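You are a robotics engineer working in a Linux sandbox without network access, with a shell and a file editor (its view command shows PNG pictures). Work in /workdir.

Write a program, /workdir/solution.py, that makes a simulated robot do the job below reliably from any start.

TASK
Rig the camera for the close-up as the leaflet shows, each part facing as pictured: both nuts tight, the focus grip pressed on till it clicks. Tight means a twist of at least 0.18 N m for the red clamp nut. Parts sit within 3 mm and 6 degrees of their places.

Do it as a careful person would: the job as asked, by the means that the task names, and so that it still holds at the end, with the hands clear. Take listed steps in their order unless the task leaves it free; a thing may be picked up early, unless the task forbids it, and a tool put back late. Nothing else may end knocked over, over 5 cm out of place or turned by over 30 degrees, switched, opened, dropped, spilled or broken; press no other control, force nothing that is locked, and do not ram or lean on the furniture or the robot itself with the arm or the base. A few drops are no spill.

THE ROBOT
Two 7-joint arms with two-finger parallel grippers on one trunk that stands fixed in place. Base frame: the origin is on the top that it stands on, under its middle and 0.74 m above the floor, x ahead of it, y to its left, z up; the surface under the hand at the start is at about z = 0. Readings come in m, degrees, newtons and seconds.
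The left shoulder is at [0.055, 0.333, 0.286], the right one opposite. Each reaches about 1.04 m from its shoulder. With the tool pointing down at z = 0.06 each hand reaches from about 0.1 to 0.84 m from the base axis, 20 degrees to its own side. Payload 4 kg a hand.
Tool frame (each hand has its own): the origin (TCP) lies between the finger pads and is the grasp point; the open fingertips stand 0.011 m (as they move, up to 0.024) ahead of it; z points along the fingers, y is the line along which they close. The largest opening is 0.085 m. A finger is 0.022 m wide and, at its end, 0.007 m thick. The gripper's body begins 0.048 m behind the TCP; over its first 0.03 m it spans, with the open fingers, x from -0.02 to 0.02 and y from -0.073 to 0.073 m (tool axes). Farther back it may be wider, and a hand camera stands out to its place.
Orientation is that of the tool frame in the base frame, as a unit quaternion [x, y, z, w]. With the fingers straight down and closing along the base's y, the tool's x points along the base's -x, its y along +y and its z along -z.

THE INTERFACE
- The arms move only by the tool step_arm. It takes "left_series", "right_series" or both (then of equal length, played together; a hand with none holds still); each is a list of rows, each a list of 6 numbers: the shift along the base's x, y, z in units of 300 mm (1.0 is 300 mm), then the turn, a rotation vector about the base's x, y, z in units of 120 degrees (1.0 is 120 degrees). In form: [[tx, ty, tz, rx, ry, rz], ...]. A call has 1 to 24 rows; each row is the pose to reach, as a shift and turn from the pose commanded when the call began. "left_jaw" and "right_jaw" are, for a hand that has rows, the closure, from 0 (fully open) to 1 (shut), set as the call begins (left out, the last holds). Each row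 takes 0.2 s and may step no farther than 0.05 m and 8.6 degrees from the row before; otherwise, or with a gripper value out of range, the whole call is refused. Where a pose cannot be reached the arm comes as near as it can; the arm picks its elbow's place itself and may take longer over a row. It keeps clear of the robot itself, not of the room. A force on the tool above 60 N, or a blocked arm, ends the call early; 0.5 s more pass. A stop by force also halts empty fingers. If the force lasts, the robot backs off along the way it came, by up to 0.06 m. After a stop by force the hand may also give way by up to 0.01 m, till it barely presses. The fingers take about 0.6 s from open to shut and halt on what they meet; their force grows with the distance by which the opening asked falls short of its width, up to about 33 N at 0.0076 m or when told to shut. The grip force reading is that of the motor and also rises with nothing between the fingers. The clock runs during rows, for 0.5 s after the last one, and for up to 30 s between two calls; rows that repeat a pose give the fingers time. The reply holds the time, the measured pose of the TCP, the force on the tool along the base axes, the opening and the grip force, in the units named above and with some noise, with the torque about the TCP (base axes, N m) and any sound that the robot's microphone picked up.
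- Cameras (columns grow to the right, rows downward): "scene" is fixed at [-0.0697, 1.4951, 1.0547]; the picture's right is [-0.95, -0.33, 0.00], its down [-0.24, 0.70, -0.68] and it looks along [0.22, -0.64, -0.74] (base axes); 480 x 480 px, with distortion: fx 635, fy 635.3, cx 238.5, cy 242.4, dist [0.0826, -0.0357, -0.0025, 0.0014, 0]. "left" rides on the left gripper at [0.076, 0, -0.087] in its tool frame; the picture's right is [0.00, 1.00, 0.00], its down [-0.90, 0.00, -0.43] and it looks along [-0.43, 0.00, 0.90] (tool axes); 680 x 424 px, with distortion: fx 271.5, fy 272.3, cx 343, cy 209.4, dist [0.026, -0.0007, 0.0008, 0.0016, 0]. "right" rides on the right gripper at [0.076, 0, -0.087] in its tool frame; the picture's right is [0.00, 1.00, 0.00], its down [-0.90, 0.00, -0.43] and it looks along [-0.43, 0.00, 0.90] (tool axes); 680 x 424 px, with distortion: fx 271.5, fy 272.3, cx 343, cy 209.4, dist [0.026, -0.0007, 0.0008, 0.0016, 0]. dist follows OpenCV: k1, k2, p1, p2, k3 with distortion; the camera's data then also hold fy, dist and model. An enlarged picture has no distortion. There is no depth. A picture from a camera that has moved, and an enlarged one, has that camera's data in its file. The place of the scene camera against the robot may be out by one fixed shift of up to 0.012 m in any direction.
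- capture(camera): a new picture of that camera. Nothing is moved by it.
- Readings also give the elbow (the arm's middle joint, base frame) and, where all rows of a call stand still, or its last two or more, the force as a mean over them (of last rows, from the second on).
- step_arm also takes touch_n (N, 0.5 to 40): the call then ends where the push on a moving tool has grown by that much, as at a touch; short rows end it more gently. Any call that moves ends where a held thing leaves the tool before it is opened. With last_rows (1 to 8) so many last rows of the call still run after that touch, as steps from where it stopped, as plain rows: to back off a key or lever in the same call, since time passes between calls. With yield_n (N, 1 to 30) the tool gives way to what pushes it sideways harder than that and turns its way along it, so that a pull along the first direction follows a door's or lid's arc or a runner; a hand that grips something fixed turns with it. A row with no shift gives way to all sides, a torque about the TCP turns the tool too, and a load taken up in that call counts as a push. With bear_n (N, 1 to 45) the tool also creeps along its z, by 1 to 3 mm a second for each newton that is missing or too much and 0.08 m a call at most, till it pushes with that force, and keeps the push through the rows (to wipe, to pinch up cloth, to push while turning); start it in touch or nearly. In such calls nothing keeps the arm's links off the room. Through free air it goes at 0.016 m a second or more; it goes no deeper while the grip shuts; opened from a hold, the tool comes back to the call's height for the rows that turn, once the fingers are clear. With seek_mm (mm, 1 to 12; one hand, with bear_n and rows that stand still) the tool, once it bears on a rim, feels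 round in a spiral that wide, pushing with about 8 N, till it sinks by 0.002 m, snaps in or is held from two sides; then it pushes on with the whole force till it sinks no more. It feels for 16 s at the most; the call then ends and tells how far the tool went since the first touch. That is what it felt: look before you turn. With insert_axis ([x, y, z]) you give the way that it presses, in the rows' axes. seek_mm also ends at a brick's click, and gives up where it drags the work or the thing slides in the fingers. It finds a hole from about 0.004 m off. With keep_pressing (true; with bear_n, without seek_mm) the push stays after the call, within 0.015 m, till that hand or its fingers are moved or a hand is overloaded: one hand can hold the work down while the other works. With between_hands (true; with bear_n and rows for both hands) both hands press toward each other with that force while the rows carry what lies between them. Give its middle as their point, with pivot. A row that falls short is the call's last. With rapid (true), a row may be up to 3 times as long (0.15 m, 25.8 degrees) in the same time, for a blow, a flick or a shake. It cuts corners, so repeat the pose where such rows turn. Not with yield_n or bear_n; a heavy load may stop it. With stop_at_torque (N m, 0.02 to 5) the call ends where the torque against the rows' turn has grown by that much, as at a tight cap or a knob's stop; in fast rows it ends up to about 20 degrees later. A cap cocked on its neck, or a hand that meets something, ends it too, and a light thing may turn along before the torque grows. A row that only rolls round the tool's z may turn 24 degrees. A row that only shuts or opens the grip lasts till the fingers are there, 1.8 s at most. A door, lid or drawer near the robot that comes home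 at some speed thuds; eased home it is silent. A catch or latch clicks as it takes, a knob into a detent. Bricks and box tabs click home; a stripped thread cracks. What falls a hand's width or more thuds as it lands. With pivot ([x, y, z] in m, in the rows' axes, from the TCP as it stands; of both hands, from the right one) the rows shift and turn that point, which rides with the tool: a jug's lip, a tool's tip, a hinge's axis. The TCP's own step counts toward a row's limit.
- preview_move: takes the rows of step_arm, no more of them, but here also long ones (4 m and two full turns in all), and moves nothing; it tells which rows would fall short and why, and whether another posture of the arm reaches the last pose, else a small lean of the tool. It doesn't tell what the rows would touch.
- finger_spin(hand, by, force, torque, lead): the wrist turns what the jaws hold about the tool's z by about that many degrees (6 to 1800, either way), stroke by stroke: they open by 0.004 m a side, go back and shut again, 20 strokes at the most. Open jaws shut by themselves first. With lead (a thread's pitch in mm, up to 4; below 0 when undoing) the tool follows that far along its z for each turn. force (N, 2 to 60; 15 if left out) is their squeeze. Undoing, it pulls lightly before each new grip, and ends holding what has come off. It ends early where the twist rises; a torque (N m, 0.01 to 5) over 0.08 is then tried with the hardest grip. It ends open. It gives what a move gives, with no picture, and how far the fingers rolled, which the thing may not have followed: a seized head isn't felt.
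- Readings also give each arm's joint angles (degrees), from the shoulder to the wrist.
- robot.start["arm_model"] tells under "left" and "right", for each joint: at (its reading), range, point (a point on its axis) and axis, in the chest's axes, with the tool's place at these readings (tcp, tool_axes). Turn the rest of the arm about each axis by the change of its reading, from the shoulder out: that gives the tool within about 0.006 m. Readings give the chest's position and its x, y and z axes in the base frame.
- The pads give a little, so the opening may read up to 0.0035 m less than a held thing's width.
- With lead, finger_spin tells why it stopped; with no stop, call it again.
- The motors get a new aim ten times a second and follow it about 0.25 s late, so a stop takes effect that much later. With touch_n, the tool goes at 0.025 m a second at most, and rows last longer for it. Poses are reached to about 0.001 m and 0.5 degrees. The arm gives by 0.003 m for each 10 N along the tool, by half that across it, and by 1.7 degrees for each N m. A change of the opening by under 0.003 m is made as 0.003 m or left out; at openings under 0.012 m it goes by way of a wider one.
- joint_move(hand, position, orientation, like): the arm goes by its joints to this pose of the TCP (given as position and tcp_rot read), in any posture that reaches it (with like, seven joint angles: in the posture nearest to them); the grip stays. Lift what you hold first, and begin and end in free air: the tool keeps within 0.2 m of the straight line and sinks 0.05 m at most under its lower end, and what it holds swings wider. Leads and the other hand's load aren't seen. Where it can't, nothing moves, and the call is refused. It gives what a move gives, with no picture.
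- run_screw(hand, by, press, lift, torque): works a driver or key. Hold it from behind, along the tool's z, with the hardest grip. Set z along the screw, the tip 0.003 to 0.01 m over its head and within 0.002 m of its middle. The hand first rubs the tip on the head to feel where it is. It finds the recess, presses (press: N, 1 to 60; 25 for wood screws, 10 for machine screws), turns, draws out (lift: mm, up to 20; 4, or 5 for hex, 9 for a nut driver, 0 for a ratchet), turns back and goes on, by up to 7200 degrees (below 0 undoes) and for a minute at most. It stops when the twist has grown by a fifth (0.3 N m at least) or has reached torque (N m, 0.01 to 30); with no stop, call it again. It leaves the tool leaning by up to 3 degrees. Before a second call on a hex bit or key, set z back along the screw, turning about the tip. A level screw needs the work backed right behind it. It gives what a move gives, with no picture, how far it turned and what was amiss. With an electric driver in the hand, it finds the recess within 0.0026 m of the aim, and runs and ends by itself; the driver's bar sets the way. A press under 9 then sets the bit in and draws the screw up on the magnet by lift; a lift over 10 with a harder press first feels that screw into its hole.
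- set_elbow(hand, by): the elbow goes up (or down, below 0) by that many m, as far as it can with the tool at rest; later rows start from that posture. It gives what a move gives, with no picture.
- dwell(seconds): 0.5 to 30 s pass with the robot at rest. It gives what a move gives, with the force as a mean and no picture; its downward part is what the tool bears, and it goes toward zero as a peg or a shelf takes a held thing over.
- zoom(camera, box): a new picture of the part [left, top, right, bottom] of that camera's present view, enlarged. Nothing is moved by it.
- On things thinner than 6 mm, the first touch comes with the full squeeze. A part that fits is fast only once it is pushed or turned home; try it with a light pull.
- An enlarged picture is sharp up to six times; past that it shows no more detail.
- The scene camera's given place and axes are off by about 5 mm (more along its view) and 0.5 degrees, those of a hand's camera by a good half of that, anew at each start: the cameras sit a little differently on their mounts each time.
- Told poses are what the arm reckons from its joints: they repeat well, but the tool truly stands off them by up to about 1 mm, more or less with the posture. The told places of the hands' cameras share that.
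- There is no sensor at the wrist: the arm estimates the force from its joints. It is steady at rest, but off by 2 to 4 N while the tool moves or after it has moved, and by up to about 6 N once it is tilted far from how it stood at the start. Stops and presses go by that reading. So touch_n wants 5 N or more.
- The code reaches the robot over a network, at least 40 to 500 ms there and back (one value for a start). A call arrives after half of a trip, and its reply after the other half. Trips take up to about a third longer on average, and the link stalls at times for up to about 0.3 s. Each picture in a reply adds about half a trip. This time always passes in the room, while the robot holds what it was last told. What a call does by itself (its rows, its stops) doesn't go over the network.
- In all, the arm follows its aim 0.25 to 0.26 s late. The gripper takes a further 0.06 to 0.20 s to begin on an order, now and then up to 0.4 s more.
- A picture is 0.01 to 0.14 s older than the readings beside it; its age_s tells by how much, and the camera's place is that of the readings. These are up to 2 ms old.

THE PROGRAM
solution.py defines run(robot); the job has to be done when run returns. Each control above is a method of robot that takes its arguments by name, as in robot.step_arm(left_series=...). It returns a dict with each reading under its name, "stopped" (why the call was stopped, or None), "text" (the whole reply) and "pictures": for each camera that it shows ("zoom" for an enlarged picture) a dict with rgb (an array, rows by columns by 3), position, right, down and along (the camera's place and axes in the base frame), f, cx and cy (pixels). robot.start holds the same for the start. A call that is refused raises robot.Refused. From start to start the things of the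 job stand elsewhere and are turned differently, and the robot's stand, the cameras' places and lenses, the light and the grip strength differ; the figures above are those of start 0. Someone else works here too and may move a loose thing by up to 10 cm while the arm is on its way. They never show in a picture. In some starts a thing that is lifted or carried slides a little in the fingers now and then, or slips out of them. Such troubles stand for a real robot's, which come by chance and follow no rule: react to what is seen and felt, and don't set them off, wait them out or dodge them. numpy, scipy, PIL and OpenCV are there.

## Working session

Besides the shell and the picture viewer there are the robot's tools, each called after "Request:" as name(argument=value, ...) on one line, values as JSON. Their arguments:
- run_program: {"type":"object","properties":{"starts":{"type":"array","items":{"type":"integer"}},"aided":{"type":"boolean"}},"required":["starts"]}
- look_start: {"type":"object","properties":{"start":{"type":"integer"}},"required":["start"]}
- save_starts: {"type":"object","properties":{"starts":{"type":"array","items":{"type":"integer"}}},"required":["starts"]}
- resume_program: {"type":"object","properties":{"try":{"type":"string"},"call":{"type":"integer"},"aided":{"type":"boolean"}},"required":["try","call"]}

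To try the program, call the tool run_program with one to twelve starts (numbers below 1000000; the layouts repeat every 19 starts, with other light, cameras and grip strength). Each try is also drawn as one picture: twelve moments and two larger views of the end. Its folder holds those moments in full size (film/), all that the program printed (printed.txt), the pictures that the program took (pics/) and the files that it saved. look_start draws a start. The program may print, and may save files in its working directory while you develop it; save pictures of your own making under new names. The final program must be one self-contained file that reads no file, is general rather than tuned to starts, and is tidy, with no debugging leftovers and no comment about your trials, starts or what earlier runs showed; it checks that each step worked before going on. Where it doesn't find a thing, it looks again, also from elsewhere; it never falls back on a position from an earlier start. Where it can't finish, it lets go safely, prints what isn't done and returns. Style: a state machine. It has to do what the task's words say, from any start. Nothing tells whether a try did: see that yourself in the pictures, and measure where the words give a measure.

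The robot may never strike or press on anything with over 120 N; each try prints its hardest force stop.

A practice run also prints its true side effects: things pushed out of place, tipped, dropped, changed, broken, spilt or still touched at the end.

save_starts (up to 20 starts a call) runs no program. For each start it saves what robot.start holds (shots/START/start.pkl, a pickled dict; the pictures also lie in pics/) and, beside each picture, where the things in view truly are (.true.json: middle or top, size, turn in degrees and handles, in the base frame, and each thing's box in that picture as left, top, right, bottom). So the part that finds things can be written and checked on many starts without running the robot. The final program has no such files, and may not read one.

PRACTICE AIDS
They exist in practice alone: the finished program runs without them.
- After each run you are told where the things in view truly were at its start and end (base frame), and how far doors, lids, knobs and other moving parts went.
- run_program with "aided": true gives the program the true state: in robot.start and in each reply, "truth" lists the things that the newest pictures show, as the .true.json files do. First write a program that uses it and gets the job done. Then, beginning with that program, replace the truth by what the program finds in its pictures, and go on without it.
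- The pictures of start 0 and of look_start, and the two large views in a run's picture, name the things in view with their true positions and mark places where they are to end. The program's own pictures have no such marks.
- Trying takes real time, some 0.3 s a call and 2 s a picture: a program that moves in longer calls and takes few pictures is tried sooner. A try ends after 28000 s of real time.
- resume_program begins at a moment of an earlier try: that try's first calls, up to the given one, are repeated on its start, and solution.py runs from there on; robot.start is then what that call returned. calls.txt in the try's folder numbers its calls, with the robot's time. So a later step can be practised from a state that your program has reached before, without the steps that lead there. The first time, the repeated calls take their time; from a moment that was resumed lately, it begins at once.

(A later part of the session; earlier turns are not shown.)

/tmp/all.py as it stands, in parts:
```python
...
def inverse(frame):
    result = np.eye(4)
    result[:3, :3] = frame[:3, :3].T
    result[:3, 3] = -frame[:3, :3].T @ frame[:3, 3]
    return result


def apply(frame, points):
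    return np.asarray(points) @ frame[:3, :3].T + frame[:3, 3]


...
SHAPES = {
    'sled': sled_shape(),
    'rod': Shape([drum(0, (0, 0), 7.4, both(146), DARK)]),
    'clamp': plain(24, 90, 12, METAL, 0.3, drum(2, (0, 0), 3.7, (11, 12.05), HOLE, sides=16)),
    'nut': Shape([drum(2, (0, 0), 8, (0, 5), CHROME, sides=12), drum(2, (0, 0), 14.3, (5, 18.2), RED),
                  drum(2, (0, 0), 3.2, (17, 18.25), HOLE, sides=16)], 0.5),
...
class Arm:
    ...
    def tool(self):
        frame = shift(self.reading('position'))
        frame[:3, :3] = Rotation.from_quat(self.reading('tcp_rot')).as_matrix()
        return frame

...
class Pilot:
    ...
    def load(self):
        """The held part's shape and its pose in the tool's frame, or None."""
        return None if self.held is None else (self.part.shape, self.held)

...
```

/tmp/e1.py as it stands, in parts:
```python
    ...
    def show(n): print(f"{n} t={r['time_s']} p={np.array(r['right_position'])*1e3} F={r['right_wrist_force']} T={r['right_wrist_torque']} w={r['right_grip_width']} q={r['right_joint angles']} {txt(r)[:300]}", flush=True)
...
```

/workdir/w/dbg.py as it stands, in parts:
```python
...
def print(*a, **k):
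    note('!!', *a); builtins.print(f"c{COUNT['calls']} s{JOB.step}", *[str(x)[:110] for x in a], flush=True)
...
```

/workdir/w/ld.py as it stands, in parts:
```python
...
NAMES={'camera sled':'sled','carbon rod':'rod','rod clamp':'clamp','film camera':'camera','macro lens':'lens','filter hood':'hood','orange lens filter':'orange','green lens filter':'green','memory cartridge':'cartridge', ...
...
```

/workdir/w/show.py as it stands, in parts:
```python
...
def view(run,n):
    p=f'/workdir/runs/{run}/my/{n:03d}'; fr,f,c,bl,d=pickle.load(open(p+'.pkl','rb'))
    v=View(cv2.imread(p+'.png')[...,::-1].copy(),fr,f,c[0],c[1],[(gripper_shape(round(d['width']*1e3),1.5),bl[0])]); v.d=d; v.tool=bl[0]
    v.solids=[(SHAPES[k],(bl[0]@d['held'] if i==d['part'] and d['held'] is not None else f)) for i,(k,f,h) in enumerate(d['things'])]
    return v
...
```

View /workdir/runs/021_start1/film.png

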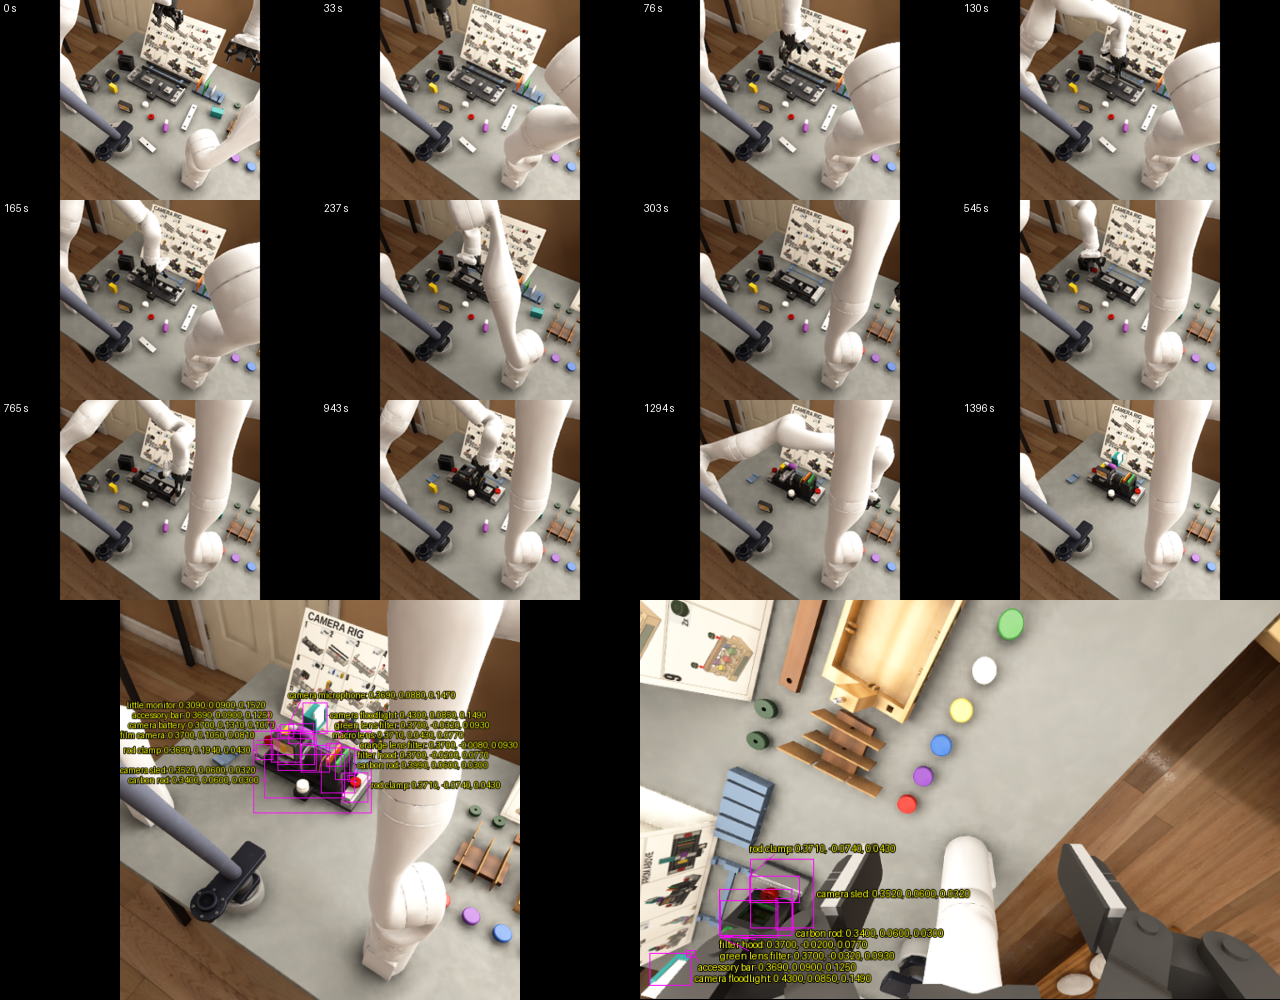

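```bash
cd /workdir; cat > w/n.sh <<'EOF'
#!/bin/bash
# usage: n.sh RUN fromcall tocall [grep -v pattern]
awk -v a=$2 -v b=$3 '{c=substr($1,2)+0; if(c>=a&&c<=b)print}' /workdir/runs/$1/notes.txt | sed -E 's/^  //; s/stopped in row ([0-9]+) \((left|right) hand\): the force on the tool changed[^[]*/touch@\1 /; s/stopped: the twist.*/TWIST/; s/\[ /[/g; s/ \]/]/g; s/-0\.([] ])/0\1/g; s/([0-9])\.([] ])/\1\2/g' | grep -Ev "${4:-XXXX}" | cut -c1-170
EOF
chmod +x w/n.sh; w/n.sh 021_start1 456 999 "gripped|sled"; grep -h "^159 " runs/021_start1/log.txt | cut -c150-; echo; w/n.sh 021_start0 38 140 "sled"; python3 w/show.py 021_start0 18 19 20 21 22 23
```

```text
c456 v138 load [e0.68 c0.75 x0.9 s0.50] [e0.85 c0.73 x0.9 s0.62] [0.8 0.1 -0.7] [0.1 0.4 -0.1]
c456 v138 host 0.809 [0 0 0 -0.1 -0.4 0.2]
c458 v138 inserted 7 touch@8 [0.3 0.9 9.4 1 -3.5 0.6] [-0.3, -1.3, 1.5]
c461 v138 inserted 8 None [-0.1 -0.6 0.3 -4.7 5 0.8] [0.4, -1.7, 1.5]
c464 v139 verify [e0.70 c0.85 x1.0 s0.57] [0 -0.5 0.2] [-1 -0.3 0.2]
c464 v139 == t=1272 step 16 floodlight left p0 w54 open 72/62 cost 0.0 
c469 v141 inspect [e0.94 c0.96 x2.0 s0.87] [e0.92 c0.96 x1.0 s0.81] (0.0012 0.182) [384 -287.6 0.3]
c473 v142 in hand [e0.93 c0.79 x1.0 s0.72] [-0.1 0.1 -0.1] [0 -0.4 -0.1]
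c477 v143 load [e0.29 c0.57 x1.0 s0.18] [e0.94 c0.57 x1.0 s0.59] [-0.6 0.5 -0.1] [0.1 0.5 0.1]
c481 v145 load [e0.53 c0.62 x1.0 s0.35] [e0.94 c0.62 x1.0 s0.63] [-0.1 -0.5 -0.2] [-0.2 0 -0.1]
c481 v145 host 0.713 [-0.5 0.1 0 -0.9 -2.1 -0.2]
c483 v145 inserted 0 None [0.2 -0.2 0.5 4.2 -1.6 1.9] [1.0, -1.9, 1.9]
c488 v147 verify [e0.84 c0.94 x2.0 s0.77] [0.1 0.1 0.1] [0.4 0.4 -0.4]
c488 v147 == t=1320 step 17 monitor left p0 w22 open 40/30 cost 0.0 
c492 v149 inspect [e0.97 c0.99 x2.0 s0.92] [e0.96 c0.99 x1.0 s0.87] (0.0007 0.0288) [169.8 106 0]
c496 v150 in hand [e0.95 c0.99 x1.0 s0.86] [0.3 0.5 0.1] [0.1 -0.2 -0.1]
c499 v151 load [e0.43 c0.98 x1.0 s0.38] [e0.94 c0.99 x1.0 s0.85] [0.3 0.5 0.3] [0.2 1 0.2]
c503 v153 load [e0.49 c0.99 x1.0 s0.44] [e0.93 c0.99 x1.0 s0.83] [0.4 -0.3 -0.1] [-0.2 0.2 -0.2]
c503 v153 host 0.778 [0 0.1 0 0.7 0.1 -1.6]
c505 v153 inserted 0 None [0 -0.2 0 5.1 -0.2 6.3] [-0.5, -0.3, 0.6]
c508 v154 verify [e0.95 c0.99 x1.0 s0.85] [-0.2 0.1 1] [0.6 0 0.3]
c508 v154 == t=1351 step 18 diffuser left p0 w4 open 22/12 cost 0.0 
c512 v156 inspect [e0.86 c0.85 x1.8 s0.73] [e0.95 c0.67 x1.0 s0.67] (0.0008 1.447) [484.7 -220 4.2]
c516 v157 in hand [e0.96 c0.45 x0.8 s0.52] [0.3 0.2 0] [0.2 -0.1 0]
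c519 v158 load [e0.97 c0.84 x0.8 s0.76] [e0.97 c0.84 x0.8 s0.76] [-0.5 0 0.4] [0 -0.8 0]
c523 v160 load [e0.95 c0.84 x0.8 s0.75] [e0.96 c0.85 x0.8 s0.76] [-0.5 0.1 0.2] [0 -0.8 0.1]
c523 v160 host 0.915 [-0.1 0 0 -1 -0.2 1.4]
c525 v160 inserted 0 None [0 0.1 0 -2.6 1.5 -0.4] [0.0, -0.1, 2.0]
c528 v161 verify [e0.93 c0.84 x0.6 s0.71] [0 -0.1 -0.8] [0 0.3 0.3]
c528 v161 !! the camera is rigged
5.1, 32.6, 22.1] stopped in row 7 (left hand): the force on the tool changed by as much as was asked; the commanded pose now lies on the row's line, as far along as the tool got

c38 v16 inspect [e0.87 c0.90 x1.9 s0.77] [e0.80 c0.96 x0.9 s0.70] (0.0003 0.0416) [452.7 660.4 13.4]
c41 v16 gripped None 0.0150 32.500 [-0.1 -0.1 0.1 1.5 -1.4 0.8]
c42 v17 in hand [e0.78 c0.80 x0.5 s0.56] [0 0.2 0] [0 0 -0.1]
c46 v18 load [e0.51 c0.79 x0.5 s0.36] [e0.79 c0.79 x0.5 s0.56] [-4.1 -0.3 0.2] [0 -0.9 -0.4]
c50 v20 load [e0.67 c0.78 x0.5 s0.47] [e0.94 c0.81 x0.5 s0.69] [0 0.1 5.5] [0 1.1 0.2]
c52 v20 inserted 0 touch@12 [0.2 -0.1 8.2 7.4 0.3 -5.6] [0.7, 0.2, 1.0]
c53 v20 pushed touch@5 [0.2 0.1 8.3 -2.5 -1 2.8]
c58 v22 verify [e0.55 c0.91 x1.9 s0.49] [0 -0.2 -0.6] [-0.6 0 0.1]
c58 v22 !! choose: no hand can take the rod
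c66 v25 searched near rod 1
c79 v31 searched []
c79 v31 !! choose: no hand can take the rod
c86 v34 searched near rod 1
c98 v40 searched []
c98 v40 == t=188 step 1 rod left p0 w15 open 27/20 cost 0.9 
c103 v42 inspect [e0.65 c0.85 x1.9 s0.55] [e0.59 c0.90 x0.9 s0.49] (0.0051 0.162) [497.4 688 13.6]
c106 v42 gripped None 0.0150 33.100 [-0.5 0.2 -0.3 -4.3 4.2 2.8]
c107 v43 in hand [e0.83 c0.65 x0.5 s0.51] [0 0.1 0] [0 0 -0.1]
c110 v44 load [e0.70 c0.89 x0.5 s0.53] [e0.91 c0.87 x0.6 s0.70] [0 -0.1 5.1] [0 1.2 0.1]
c114 v46 load [e0.84 c0.87 x0.6 s0.65] [e0.89 c0.89 x0.6 s0.70] [0 -0.1 4.6] [0 1.1 0]
c116 v46 inserted 0 None [0.4 0.1 0.4 -5.9 5.2 1.4] [0.3, -0.2, 1.4]
c121 v48 verify [e0.52 c0.83 x1.9 s0.44] [0 -0.7 2.1] [1.9 0 0.3]
c121 v48 == t=222 step 2 clamp left p0 w24 open 42/32 cost 0.1 
c125 v50 inspect [e0.91 c0.72 x2.0 s0.70] [e0.94 c0.86 x1.0 s0.78] (0.0008 0.0712) [139.8 714.8 0.3]
c128 v50 gripped None 0.0241 33.100 [0.1 -0.1 -0.1 -4.4 0.2 2.2]
c129 v51 in hand [e0.95 c0.78 x1.0 s0.73] [0.2 -0.4 -0.1] [0 0.1 0.1]
c133 v52 load [e0.89 c0.73 x1.0 s0.65] [e0.92 c0.72 x1.0 s0.67] [-0.4 0.2 0.7] [0 0.1 0]
c137 v54 load [e0.72 c0.81 x1.0 s0.57] [e0.90 c0.84 x1.0 s0.73] [-0.1 0.3 0.7] [0.1 0 0]
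c139 v54 inserted 0 touch@8 [0.3 -0.1 16.8 3.3 -3.8 -3.7] [-0.1, -1.7, -1.3]
```

View /workdir/w/a.png

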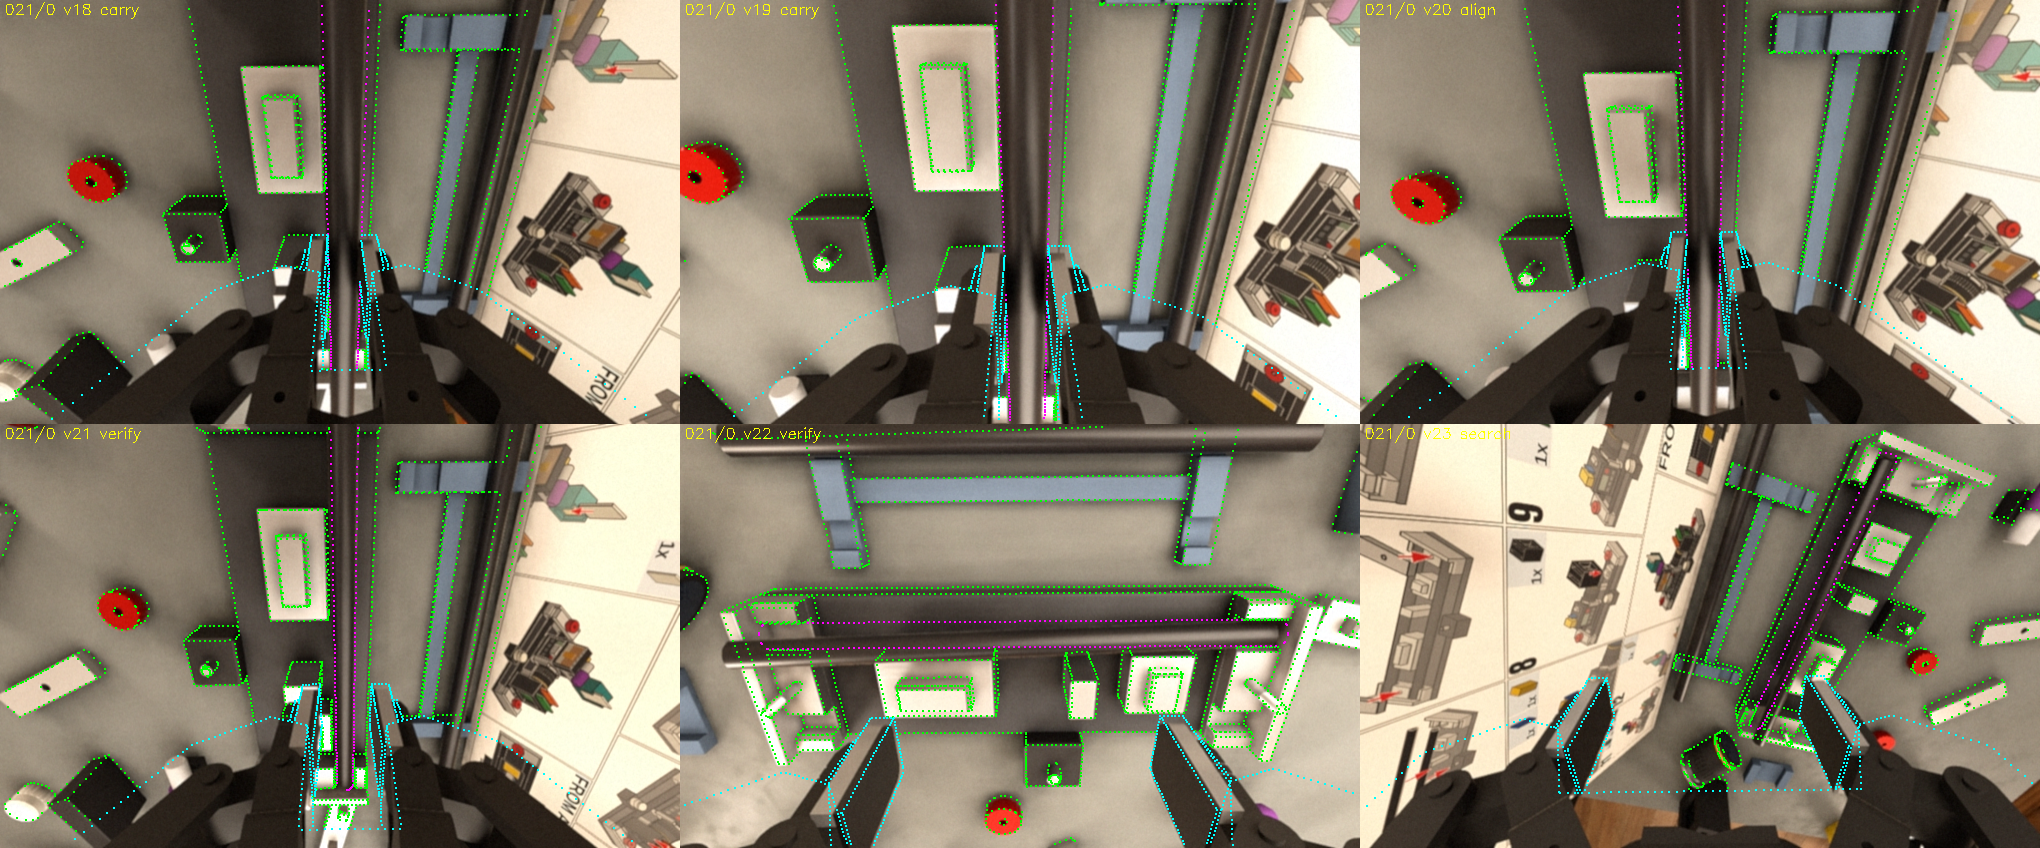

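```bash
cd /workdir; sed -n '398,404p' runs/021_start1/log.txt | cut -c1-200; cat > w/t_held.py <<'EOF'
exec(open('/workdir/w/show.py').read().split("if __name__")[0])
def true_of(v,kind,near):
    T=v.d['truth']; T=T['things'] if isinstance(T,dict) and 'things' in T else T
    c=[t for t in T or [] if NAMES.get(t['name'])==kind]
    return min(c,key=lambda t:np.linalg.norm(np.array(t['centre'])-near),default=None)
if __name__=='__main__':
  for run in sys.argv[1:]:
    last=None; line=''
    for p in sorted(glob.glob(f'/workdir/runs/{run}/my/*.pkl')):
        n=int(p[-7:-4]); v=view(run,n); d=v.d
        if d['held'] is None: continue
        kind=d['things'][d['part']][0]; t=true_of(v,kind,v.tool[:3,3])
        if not t: continue
        c=apply(inverse(v.tool),t['centre'])*1e3
        if d['state']=='grasp':
            if line: print(line)
            ref=c; line=f"{run[4:]} v{n} {kind} err0 {(apply(d['held'],SHAPES[kind].middle)*1e3-c).round(1)} :"
        elif line: line+=f" {(c-ref).round(1)}"
    print(line)
EOF
python3 - <<'EOF'
import pickle
d=pickle.load(open('/workdir/runs/021_start1/my/035.pkl','rb'))[4]; print(str(d['truth'])[:700])
EOF
python3 w/t_held.py 021_start1 021_start7 | sed -E 's/ +/ /g; s/\[ /[/g' | cut -c1-200
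```

```text
398 t=1167.4 grasp step_arm {'left_series': 1, 'left_jaw': 1.0} p=[0.2726, -0.1889, 0.0277] F=[1.0, -0.8, 1.2] w=0.026 q=[79.5, 52.4, 21.8, 81.8, -22.7, 50.0, -58.0] 
399 t=1167.4 grasp zoom {'camera': 'left', 'box': [18, 0, 659, 399]} p=[0.2726, -0.1889, 0.0277] F=[1.0, -0.8, 1.2] w=0.026 q=[79.5, 52.4, 21.8, 81.8, -22.7, 50.0, -58.0] 
400 t=1169.8 grasp step_arm {'left_series': 5} p=[0.2727, -0.1883, 0.0795] F=[0.9, -1.1, -1.6] w=0.026 q=[80.8, 48.0, 24.4, 80.2, -21.9, 56.3, -58.6] 
401 t=1174.9 carry step_arm {'left_series': 20} p=[0.4225, -0.0431, 0.1768] F=[0.3, -1.2, -0.9] w=0.026 q=[42.1, 35.1, -5.8, 82.3, 3.6, 62.6, 70.8] 
402 t=1177.3 carry step_arm {'left_series': 8} p=[0.3973, 0.0905, 0.1791] F=[1.3, -2.4, -1.3] w=0.026 q=[19.5, 24.3, -21.2, 103.1, 10.0, 54.6, 134.4] 
403 t=1177.3 carry zoom {'camera': 'left', 'box': [24, 0, 664, 399]} p=[0.3973, 0.0905, 0.1791] F=[1.3, -2.4, -1.3] w=0.026 q=[19.5, 24.3, -21.2, 103.1, 10.0, 54.6, 134.4] 
404 t=1177.3 carry zoom {'camera': 'left', 'box': [67, 0, 626, 348]} p=[0.3973, 0.0905, 0.1791] F=[1.3, -2.4, -1.3] w=0.026 q=[19.5, 24.3, -21.2, 103.1, 10.0, 54.6, 134.4] 
[{'name': 'camera sled', 'centre': [0.352, 0.06, 0.032], 'size': [0.31, 0.136, 0.064], 'yaw': -90.0, 'tilt': 0, 'foot_top_z': [0.0, 0.064]}, {'name': 'carbon rod', 'centre': [0.399, 0.06, 0.03], 'size': [0.292, 0.015, 0.015], 'yaw': 90.0, 'tilt': 9, 'foot_top_z': [0.021, 0.039]}, {'name': 'rod clamp', 'centre': [0.058, 0.102, 0.006], 'size': [0.024, 0.09, 0.012], 'yaw': 39.0, 'tilt': 0, 'foot_top_z': [0.0, 0.012]}, {'name': 'carbon rod', 'centre': [0.341, 0.06, 0.03], 'size': [0.292, 0.015, 0.015], 'yaw': -90.0, 'tilt': 11, 'foot_top_z': [0.021, 0.039]}, {'name': 'rod clamp', 'centre': [0.369, 0.194, 0.09], 'size': [0.024, 0.09, 0.012], 'yaw':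 -90.0, 'tilt': 0, 'foot_top_z': [0.084, 0.097]},
start1 v18 rod err0 [0.2 -0.1 -0.4] : [-0.6 -0.6 -0.4] [-0.6 -0.6 -0.4] [0.2 0.2 -0.3]
start1 v26 rod err0 [0.4 0.1 0.5] : [-0.5 -0.5 -1. ] [-0.5 -0.5 -1. ] [0.4 0. -0.8]
start1 v34 clamp err0 [0.2 0.2 0.2] : [-0. 0.7 0.9] [-0. 0.7 0.9] [0.3 0.3 0.3]
start1 v47 clamp err0 [-0.7 0.1 -0.3] : [-0.7 0.1 0.4] [-0.7 0.1 0.4] [0.1 0.8 0.1]
start1 v73 camera err0 [-0.9 0.1 0.4] : [-0.5 0.3 0.4] [0.4 -0.7 0. ] [-0.3 0.3 0.7]
start1 v81 lens err0 [0.9 -0.1 -0.4] : [1. 0.1 -0.5] [1.2 0.1 0.5] [0.5 0.4 0.3]
start1 v88 cartridge err0 [0.2 0.6 -0.1] : [0.1 -0.2 -0. ] [0.1 0.8 -0. ] [0.6 0.4 -0.5]
start1 v95 battery err0 [-0.1 -0.2 -0.7] : [-0.1 0.3 -0.2] [-0.1 -0.7 -0.2] [-0.4 -0.5 0.1]
start1 v102 hood err0 [0.5 -0.4 0.3] : [0.7 -0.7 0.6] [0.7 -0.7 0.6] [0.9 -0.1 -0.1]
start1 v110 orange err0 [-0.1 -0.3 0.2] : [0.5 -0.2 1.3] [0.5 -0.2 1.3] [-0.5 -0.7 0.4]
start1 v117 green err0 [-0.7 -0.1 0.6] : [-0.8 -0.1 0.1] [0.2 0.9 0.1] [-0.3 0.1 0.4]
start1 v124 bar err0 [-0.5 -0.5 0.2] : [-0.3 -1.6 0.6] [-0.3 -0.6 1.6] [-0.1 -0.3 0.7]
start1 v132 microphone err0 [-0.3 -0.2 0.4] : [0.3 -0. 0.6] [0.3 -0. 0.6] [0.3 -0.8 0.3] [0.2 0.1 1. ] [0.5 -0.4 0.5] [-0.1 -0.5 0.7]
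start1 v142 floodlight err0 [0.7 0.5 -0.2] : [-0.4 1.3 -0.8] [-0.4 1.3 0.2] [0.1 -0. 0. ]
start1 v150 monitor err0 [-0.4 0.2 -0.4] : [0.3 1.4 0. ] [0.3 1.4 0. ] [-0.1 0.3 0.1]
start7 v19 rod err0 [-0.1 0. -0.5] : [-0.8 0.4 -1. ] [-0.8 0.4 -0. ] [-1.3 0.5 -1. ]
start7 v27 rod err0 [0.1 0.2 0.3] : [0.5 -0.3 0.2] [0.5 0.7 0.2] [0.4 0.5 0.7]
start7 v35 clamp err0 [-0.5 -0.1 -0.2] : [-0.3 -0.6 -0.5] [-0.3 -0.6 -0.5] [-0.1 0.2 0.1]
start7 v48 clamp err0 [-0.4 0.7 -0.3] : [-0.6 0.8 -0.3] [-0.6 0.8 -0.3] [-0.7 1. -0.5]
start7 v77 camera err0 [0.3 -0.1 -1.3] : [-0.2 0.3 0.3] [-0.2 0.3 0.3] [-0.4 -0.5 0.7]
start7 v85 lens err0 [0.6 -0.6 -1.1] : [-0.6 -1. 0.6] [-0.6 0. 1.6] [-0.5 -0.8 1.2]
start7 v92 cartridge err0 [0.2 -0.6 -0.9] : [0.3 -0.2 0.3] [0.3 -0.2 0.3] [-0.4 -0.4 -0.4] [0.1 -0.3 -0.1]
start7 v100 battery err0 [0.2 0.3 -0.9] : [-0.1 0.3 -0.3] [-0.1 0.3 -0.3] [0.3 0. -0.7]
start7 v107 hood err0 [0.3 0.4 -0.7] : [0.2 0. -0.2] [0.2 0. -0.2] [-0.1 0.8 -0.7]
start7 v115 orange err0 [0.7 -0.9 -0.2] : [0.3 -0.2 -0.1] [0.3 -0.2 0.9] [0.5 -1. 0.5]
start7 v122 green err0 [0.9 0.3 -0.2] : [0.8 0.3 0.3] [0.8 1.3 0.3] [0.8 0.8 -0.1]
start7 v129 bar err0 [0.9 -0.2 0.3] : [1.2 0.2 1.2] [1. 0.2 0.2] [0.9 -0.4 1.2]
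start7 v144 microphone err0 [0.7 -0.2 -0.2] : [0.9 -0.5 0.9] [0.9 -0.5 0.9] [1. 0.1 0.1] [1.5 -0.1 0.3]
start7 v152 floodlight err0 [0.1 0.1 -0.2] : [-0.3 -0.3 0. ] [-0.3 -0.3 0. ] [0. -0.3 0.5]
start7 v160 monitor err0 [-1. -0.3 -0.1] : [-0.5 -0. 0.1] [-1.5 0.9 0.3] [-0.9 0.4 0.1]
```

```bash
cd /workdir; python3 w/t_held.py 021_start0 021_start2 021_start3 021_start4 021_start8 | sed -E 's/ +/ /g; s/\[ /[/g' | python3 -c "
import sys,re
for l in sys.stdin:
    nums=[abs(float(x)) for x in re.findall(r'-?\d+\.\d*',l)]
    if nums and max(nums)>1.7: print(l.strip()[:220])
"; echo; w/n.sh 021_start4 120 300 "sled|spin|load|in hand"; grep "^22[0-4] " runs/021_start4/log.txt | cut -c1-420;  python3 w/show.py 021_start4 53 54 55 56 57 58
```

```text
start0 v43 rod err0 [28.1 -0.1 -0.5] : [-0.4 -0.1 -0.2] [-0.4 -0.1 -1.2] [-0.3 0. -1.1]
start3 v18 rod err0 [0.3 1. -0.1] : [0.2 1.4 -0.7] [0.2 1.4 -0.7] [-0.4 1.4 -1.8]
start3 v34 clamp err0 [-0.8 0.4 -0. ] : [-0.9 0.3 2.6] [-0.9 0.3 1.6] [-1. -0.1 1.9]

c120 v44 == t=271 step 3 clamp right p0 w24 open 42/32 cost 0.9 
c125 v46 inspect [e0.92 c0.77 x2.0 s0.74] [e0.95 c0.86 x1.0 s0.78] (0.0003 0.507) [202 233.9 -0.2]
c128 v46 gripped None 0.0000 18.000 [0.4 0.4 0.1 -1.1 -2.6 1.8]
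c128 v46 !! grasp: the fingers did not close on the clamp
c130 v46 == t=296 step 3 clamp right p0 w24 open 42/32 cost 0.9 
c134 v48 inspect [e0.00 c0.45 x2.0 s0.00] [e0.00 c0.45 x1.0 s0.00] (0.0000 0.0000) [202 233.9 -0.2]
c134 v48 !! the clamp is not where it was
c140 v51 searched near clamp 0
c142 v51 == t=329 step 3 clamp left p36 w24 open 42/42 cost 5.9 STAGE
c146 v53 inspect [e0.94 c0.81 x2.0 s0.77] [e0.90 c0.81 x1.0 s0.70] (0.0015 0.600) [154.9 312.8 0.3]
c148 v53 == t=351 step 3 lens right p12 w48 open 66/66 cost 3.5 STAGE
c153 v55 inspect [e0.77 c0.79 x2.0 s0.63] [e0.76 c0.79 x1.0 s0.59] (0.0004 0.694) [235.8 368.5 23.6]
c156 v55 gripped None 0.0479 27.700 [0.3 -0.3 0.5 -0.4 3.7 -2.1]
c165 v58 inserted 0 None [-0.1 -0.3 0.2 -2.5 -0.9 2.1] [0.6, -0.4, -1.9]
c170 v58 == t=406 step 3 clamp left p-36 w24 open 42/42 cost 4.1 STAGE
c174 v60 inspect [e0.98 c0.78 x2.0 s0.79] [e0.98 c0.78 x1.0 s0.75] (0.0004 0.0470) [155.2 313 0.5]
c177 v60 gripped None 0.0241 27.500 [0.2 -0.5 -0.1 2 -4 0.7]
c187 v63 inserted 0 None [-0.2 0.1 0.7 0.9 1.3 -3.9] [-0.8, -0.2, 1.5]
c189 v63 == t=445 step 3 clamp left p0 w24 open 42/32 cost 0.1 
c193 v65 inspect [e0.92 c0.85 x2.0 s0.78] [e0.95 c0.91 x1.0 s0.81] (0.0002 0.236) [57.4 -152.9 -0.1]
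c196 v65 gripped None 0.0241 27.700 [0.1 0.4 -0.2 -2.1 0 3.9]
c208 v69 inserted 0 None [0 0.3 -0.3 2.6 -1 2] [-1.9, 0.1, -0.8]
c211 v70 verify [e0.91 c0.88 x1.0 s0.75] [0.1 0.3 0] [0 0.3 0]
c213 v70 == t=504 step 4 nut right p0 w29 open 47/37 cost 0.8 
c216 v71 inspect [e0.88 c0.74 x1.0 s0.65] [e0.88 c0.74 x1.0 s0.65] (0.0005 1.179) [71.4 154.5 0]
c219 v71 gripped None 0.0289 27.800 [0.3 0.3 0.1 0 0 -1.1]
c222 v72 !! carry: the right arm stopped: stopped in row 5 (right hand): the held thing left the tool; the commanded pose is now the measured one
c231 v75 searched near nut 1
c231 v75 == t=546 step 4 nut right p0 w29 open 47/37 cost 0.8 
c233 v76 inspect [e0.90 c0.73 x1.0 s0.66] [e0.90 c0.73 x1.0 s0.66] (0.0012 3.324) [191.1 151.4 0]
c235 v76 !! grasp: the fingers met something on their way to the nut
c237 v76 == t=563 step 4 nut right p0 w29 open 47/37 cost 0.8 
c239 v77 inspect [e0.94 c0.60 x1.0 s0.61] [e0.94 c0.60 x1.0 s0.61] (0.0004 0.326) [190.7 151.3 0]
c241 v77 !! grasp: the fingers met something on their way to the nut
c243 v77 == t=577 step 4 nut right p0 w29 open 47/37 cost 0.8 
c245 v78 inspect [e0.86 c0.74 x1.0 s0.64] [e0.86 c0.74 x1.0 s0.64] (0.0004 4.464) [190.7 150.9 0]
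c248 v78 gripped None 0.0292 28.100 [0 -0.3 -0.1 2 3.5 7]
c258 v82 inserted 0 touch@11 [0 0 6 -1.6 -2.6 1.4] [0.6, 0.3, 0.9]
c276 v83 verify [e0.66 c0.72 x1.0 s0.48] [-0.1 0 0.6] [0 0 0]
c289 v88 searched []
c291 v88 == t=873 step 5 nut right p0 w29 open 47/37 cost 0.9 
c294 v89 inspect [e0.40 c0.49 x1.0 s0.23] [e0.40 c0.49 x1.0 s0.23] (0.0008 4.076) [156.2 162.2 0]
c294 v89 !! the nut is not where it was
c300 v92 searched near nut 1
220 t=521.8 grasp zoom {'camera': 'right', 'box': [242, 197, 442, 322]} p=[0.0717, 0.1548, 0.0309] F=[1.1, 0.6, -0.3] w=0.0289 q=[67.0, 50.1, -35.3, 97.2, 38.5, 45.4, 61.6] 
221 t=524.4 grasp step_arm {'right_series': 5} p=[0.0716, 0.1544, 0.0836] F=[0.1, -0.3, -1.3] w=0.0289 q=[64.9, 45.4, -39.0, 95.4, 34.7, 51.9, 64.6] 
222 t=526.2 carry step_arm {'right_series': 19} p=[0.1137, 0.1369, 0.1162] F=[0.4, 0.4, 0.2] w=0.0 q=[60.4, 39.6, -36.2, 96.7, 27.9, 53.0, 53.3] stopped in row 5 (right hand): the held thing left the tool; the commanded pose is now the measured one
223 t=527.6 recover step_arm {'right_series': 1, 'right_jaw': 0.86} p=[0.1139, 0.1367, 0.1162] F=[0.7, 0.1, 0.0] w=0.0119 q=[60.4, 39.6, -36.2, 96.7, 27.9, 53.0, 53.2] 
224 t=529.5 recover step_arm {'right_series': 5} p=[0.1139, 0.1367, 0.1767] F=[0.4, -0.5, -1.5] w=0.0119 q=[58.5, 34.9, -39.2, 92.2, 24.1, 61.6, 56.4] 
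```

```bash
cd /workdir; python3 w/show.py 021_start4 71 73 74 76 78 89; w/n.sh 021_start4 300 999 "sled|spin|load|in hand"; grep -E "^(235|241) " runs/021_start4/log.txt | cut -c1-220
```

```text
c300 v92 searched near nut 1
c312 v97 searched []
c314 v97 == t=935 step 5 nut right p0 w29 open 47/37 cost 0.9 
c317 v98 inspect [e0.34 c0.47 x1.0 s0.19] [e0.34 c0.47 x1.0 s0.19] (0.0002 3.479) [156 162.2 0]
c317 v98 !! the nut is not where it was
c324 v101 searched near nut 1
c337 v106 searched ['nut']
c337 v106 !! search: the nut is not in sight
c349 v111 searched []
c349 v111 == t=1013 step 5 nut left p12 w29 open 47/47 cost 5.2 STAGE
c352 v112 inspect [e0.28 c0.57 x1.0 s0.18] [e0.28 c0.57 x1.0 s0.18] (0.0061 40.361) [218.7 -382.1 0]
c352 v112 !! the nut is not where it was
c358 v115 searched near nut 1
c369 v120 searched ['nut']
c369 v120 !! search: the nut is not in sight
c381 v125 searched []
c381 v125 == t=1086 step 5 nut left p12 w29 open 47/47 cost 5.2 STAGE
c384 v126 inspect [e0.30 c0.50 x1.0 s0.18] [e0.30 c0.50 x1.0 s0.18] (0.0063 13.023) [217.7 -380.9 0]
c384 v126 !! the nut is not where it was
c390 v129 searched near nut 1
c401 v134 searched ['nut']
c401 v134 !! search: the nut is not in sight
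c413 v139 searched ['nut']
c413 v139 !! search: the nut is not in sight
c424 v144 searched []
c426 v144 == t=1189 step 5 nut right p0 w29 open 47/37 cost 0.9 
c428 v145 inspect [e0.89 c0.12 x1.0 s0.31] [e0.89 c0.12 x1.0 s0.31] (0.0005 0.695) [489.8 -355.8 0]
c431 v145 gripped None 0.0299 28.200 [0.6 0.5 -0.1 1.4 4.2 -0.4]
c441 v149 inserted 0 None [0.1 -0.3 -0.2 3.4 1.6 -1.2] [-0.4, -0.1, 0.1]
c468 v149 !! tighten: the nut does not come tight
c471 v149 == t=1775 step 5 nut left p0 w29 open 47/37 cost 0.1 
c474 v150 inspect [e0.85 c0.09 x1.0 s0.28] [e0.85 c0.09 x1.0 s0.28] (0.0004 0.0557) [370 -74.6 48.6]
c474 v150 !! the nut is not where it was
c480 v153 searched near nut 1
c490 v158 searched ['nut']
c490 v158 !! search: the nut is not in sight
c501 v163 searched ['nut']
c501 v163 !! search: the nut is not in sight
c513 v168 searched ['nut']
c513 v168 !! search: the nut is not in sight
c513 v168 !! not fitted: nut, grip, camera, lens, cartridge, battery, hood, orange, green, bar, microphone, floodlight, monitor, diffuser
235 t=559.8 grasp step_arm {'right_series': 15, 'touch_n': 7.0} p=[0.1914, 0.1521, 0.0502] F=[-0.6, -0.2, 3.0] w=0.0473 q=[69.7, 43.8, -7.8, 94.1, 8.1, 42.9, -24.7] stopped in row 13 (right hand): the force on the tool c
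241 t=573.2 grasp step_arm {'right_series': 15, 'touch_n': 7.0} p=[0.191, 0.1516, 0.0505] F=[0.7, 0.4, 2.3] w=0.0473 q=[65.0, 44.4, -15.3, 94.5, 15.4, 42.9, -1.4] stopped in row 13 (right hand): the force on the tool cha
```

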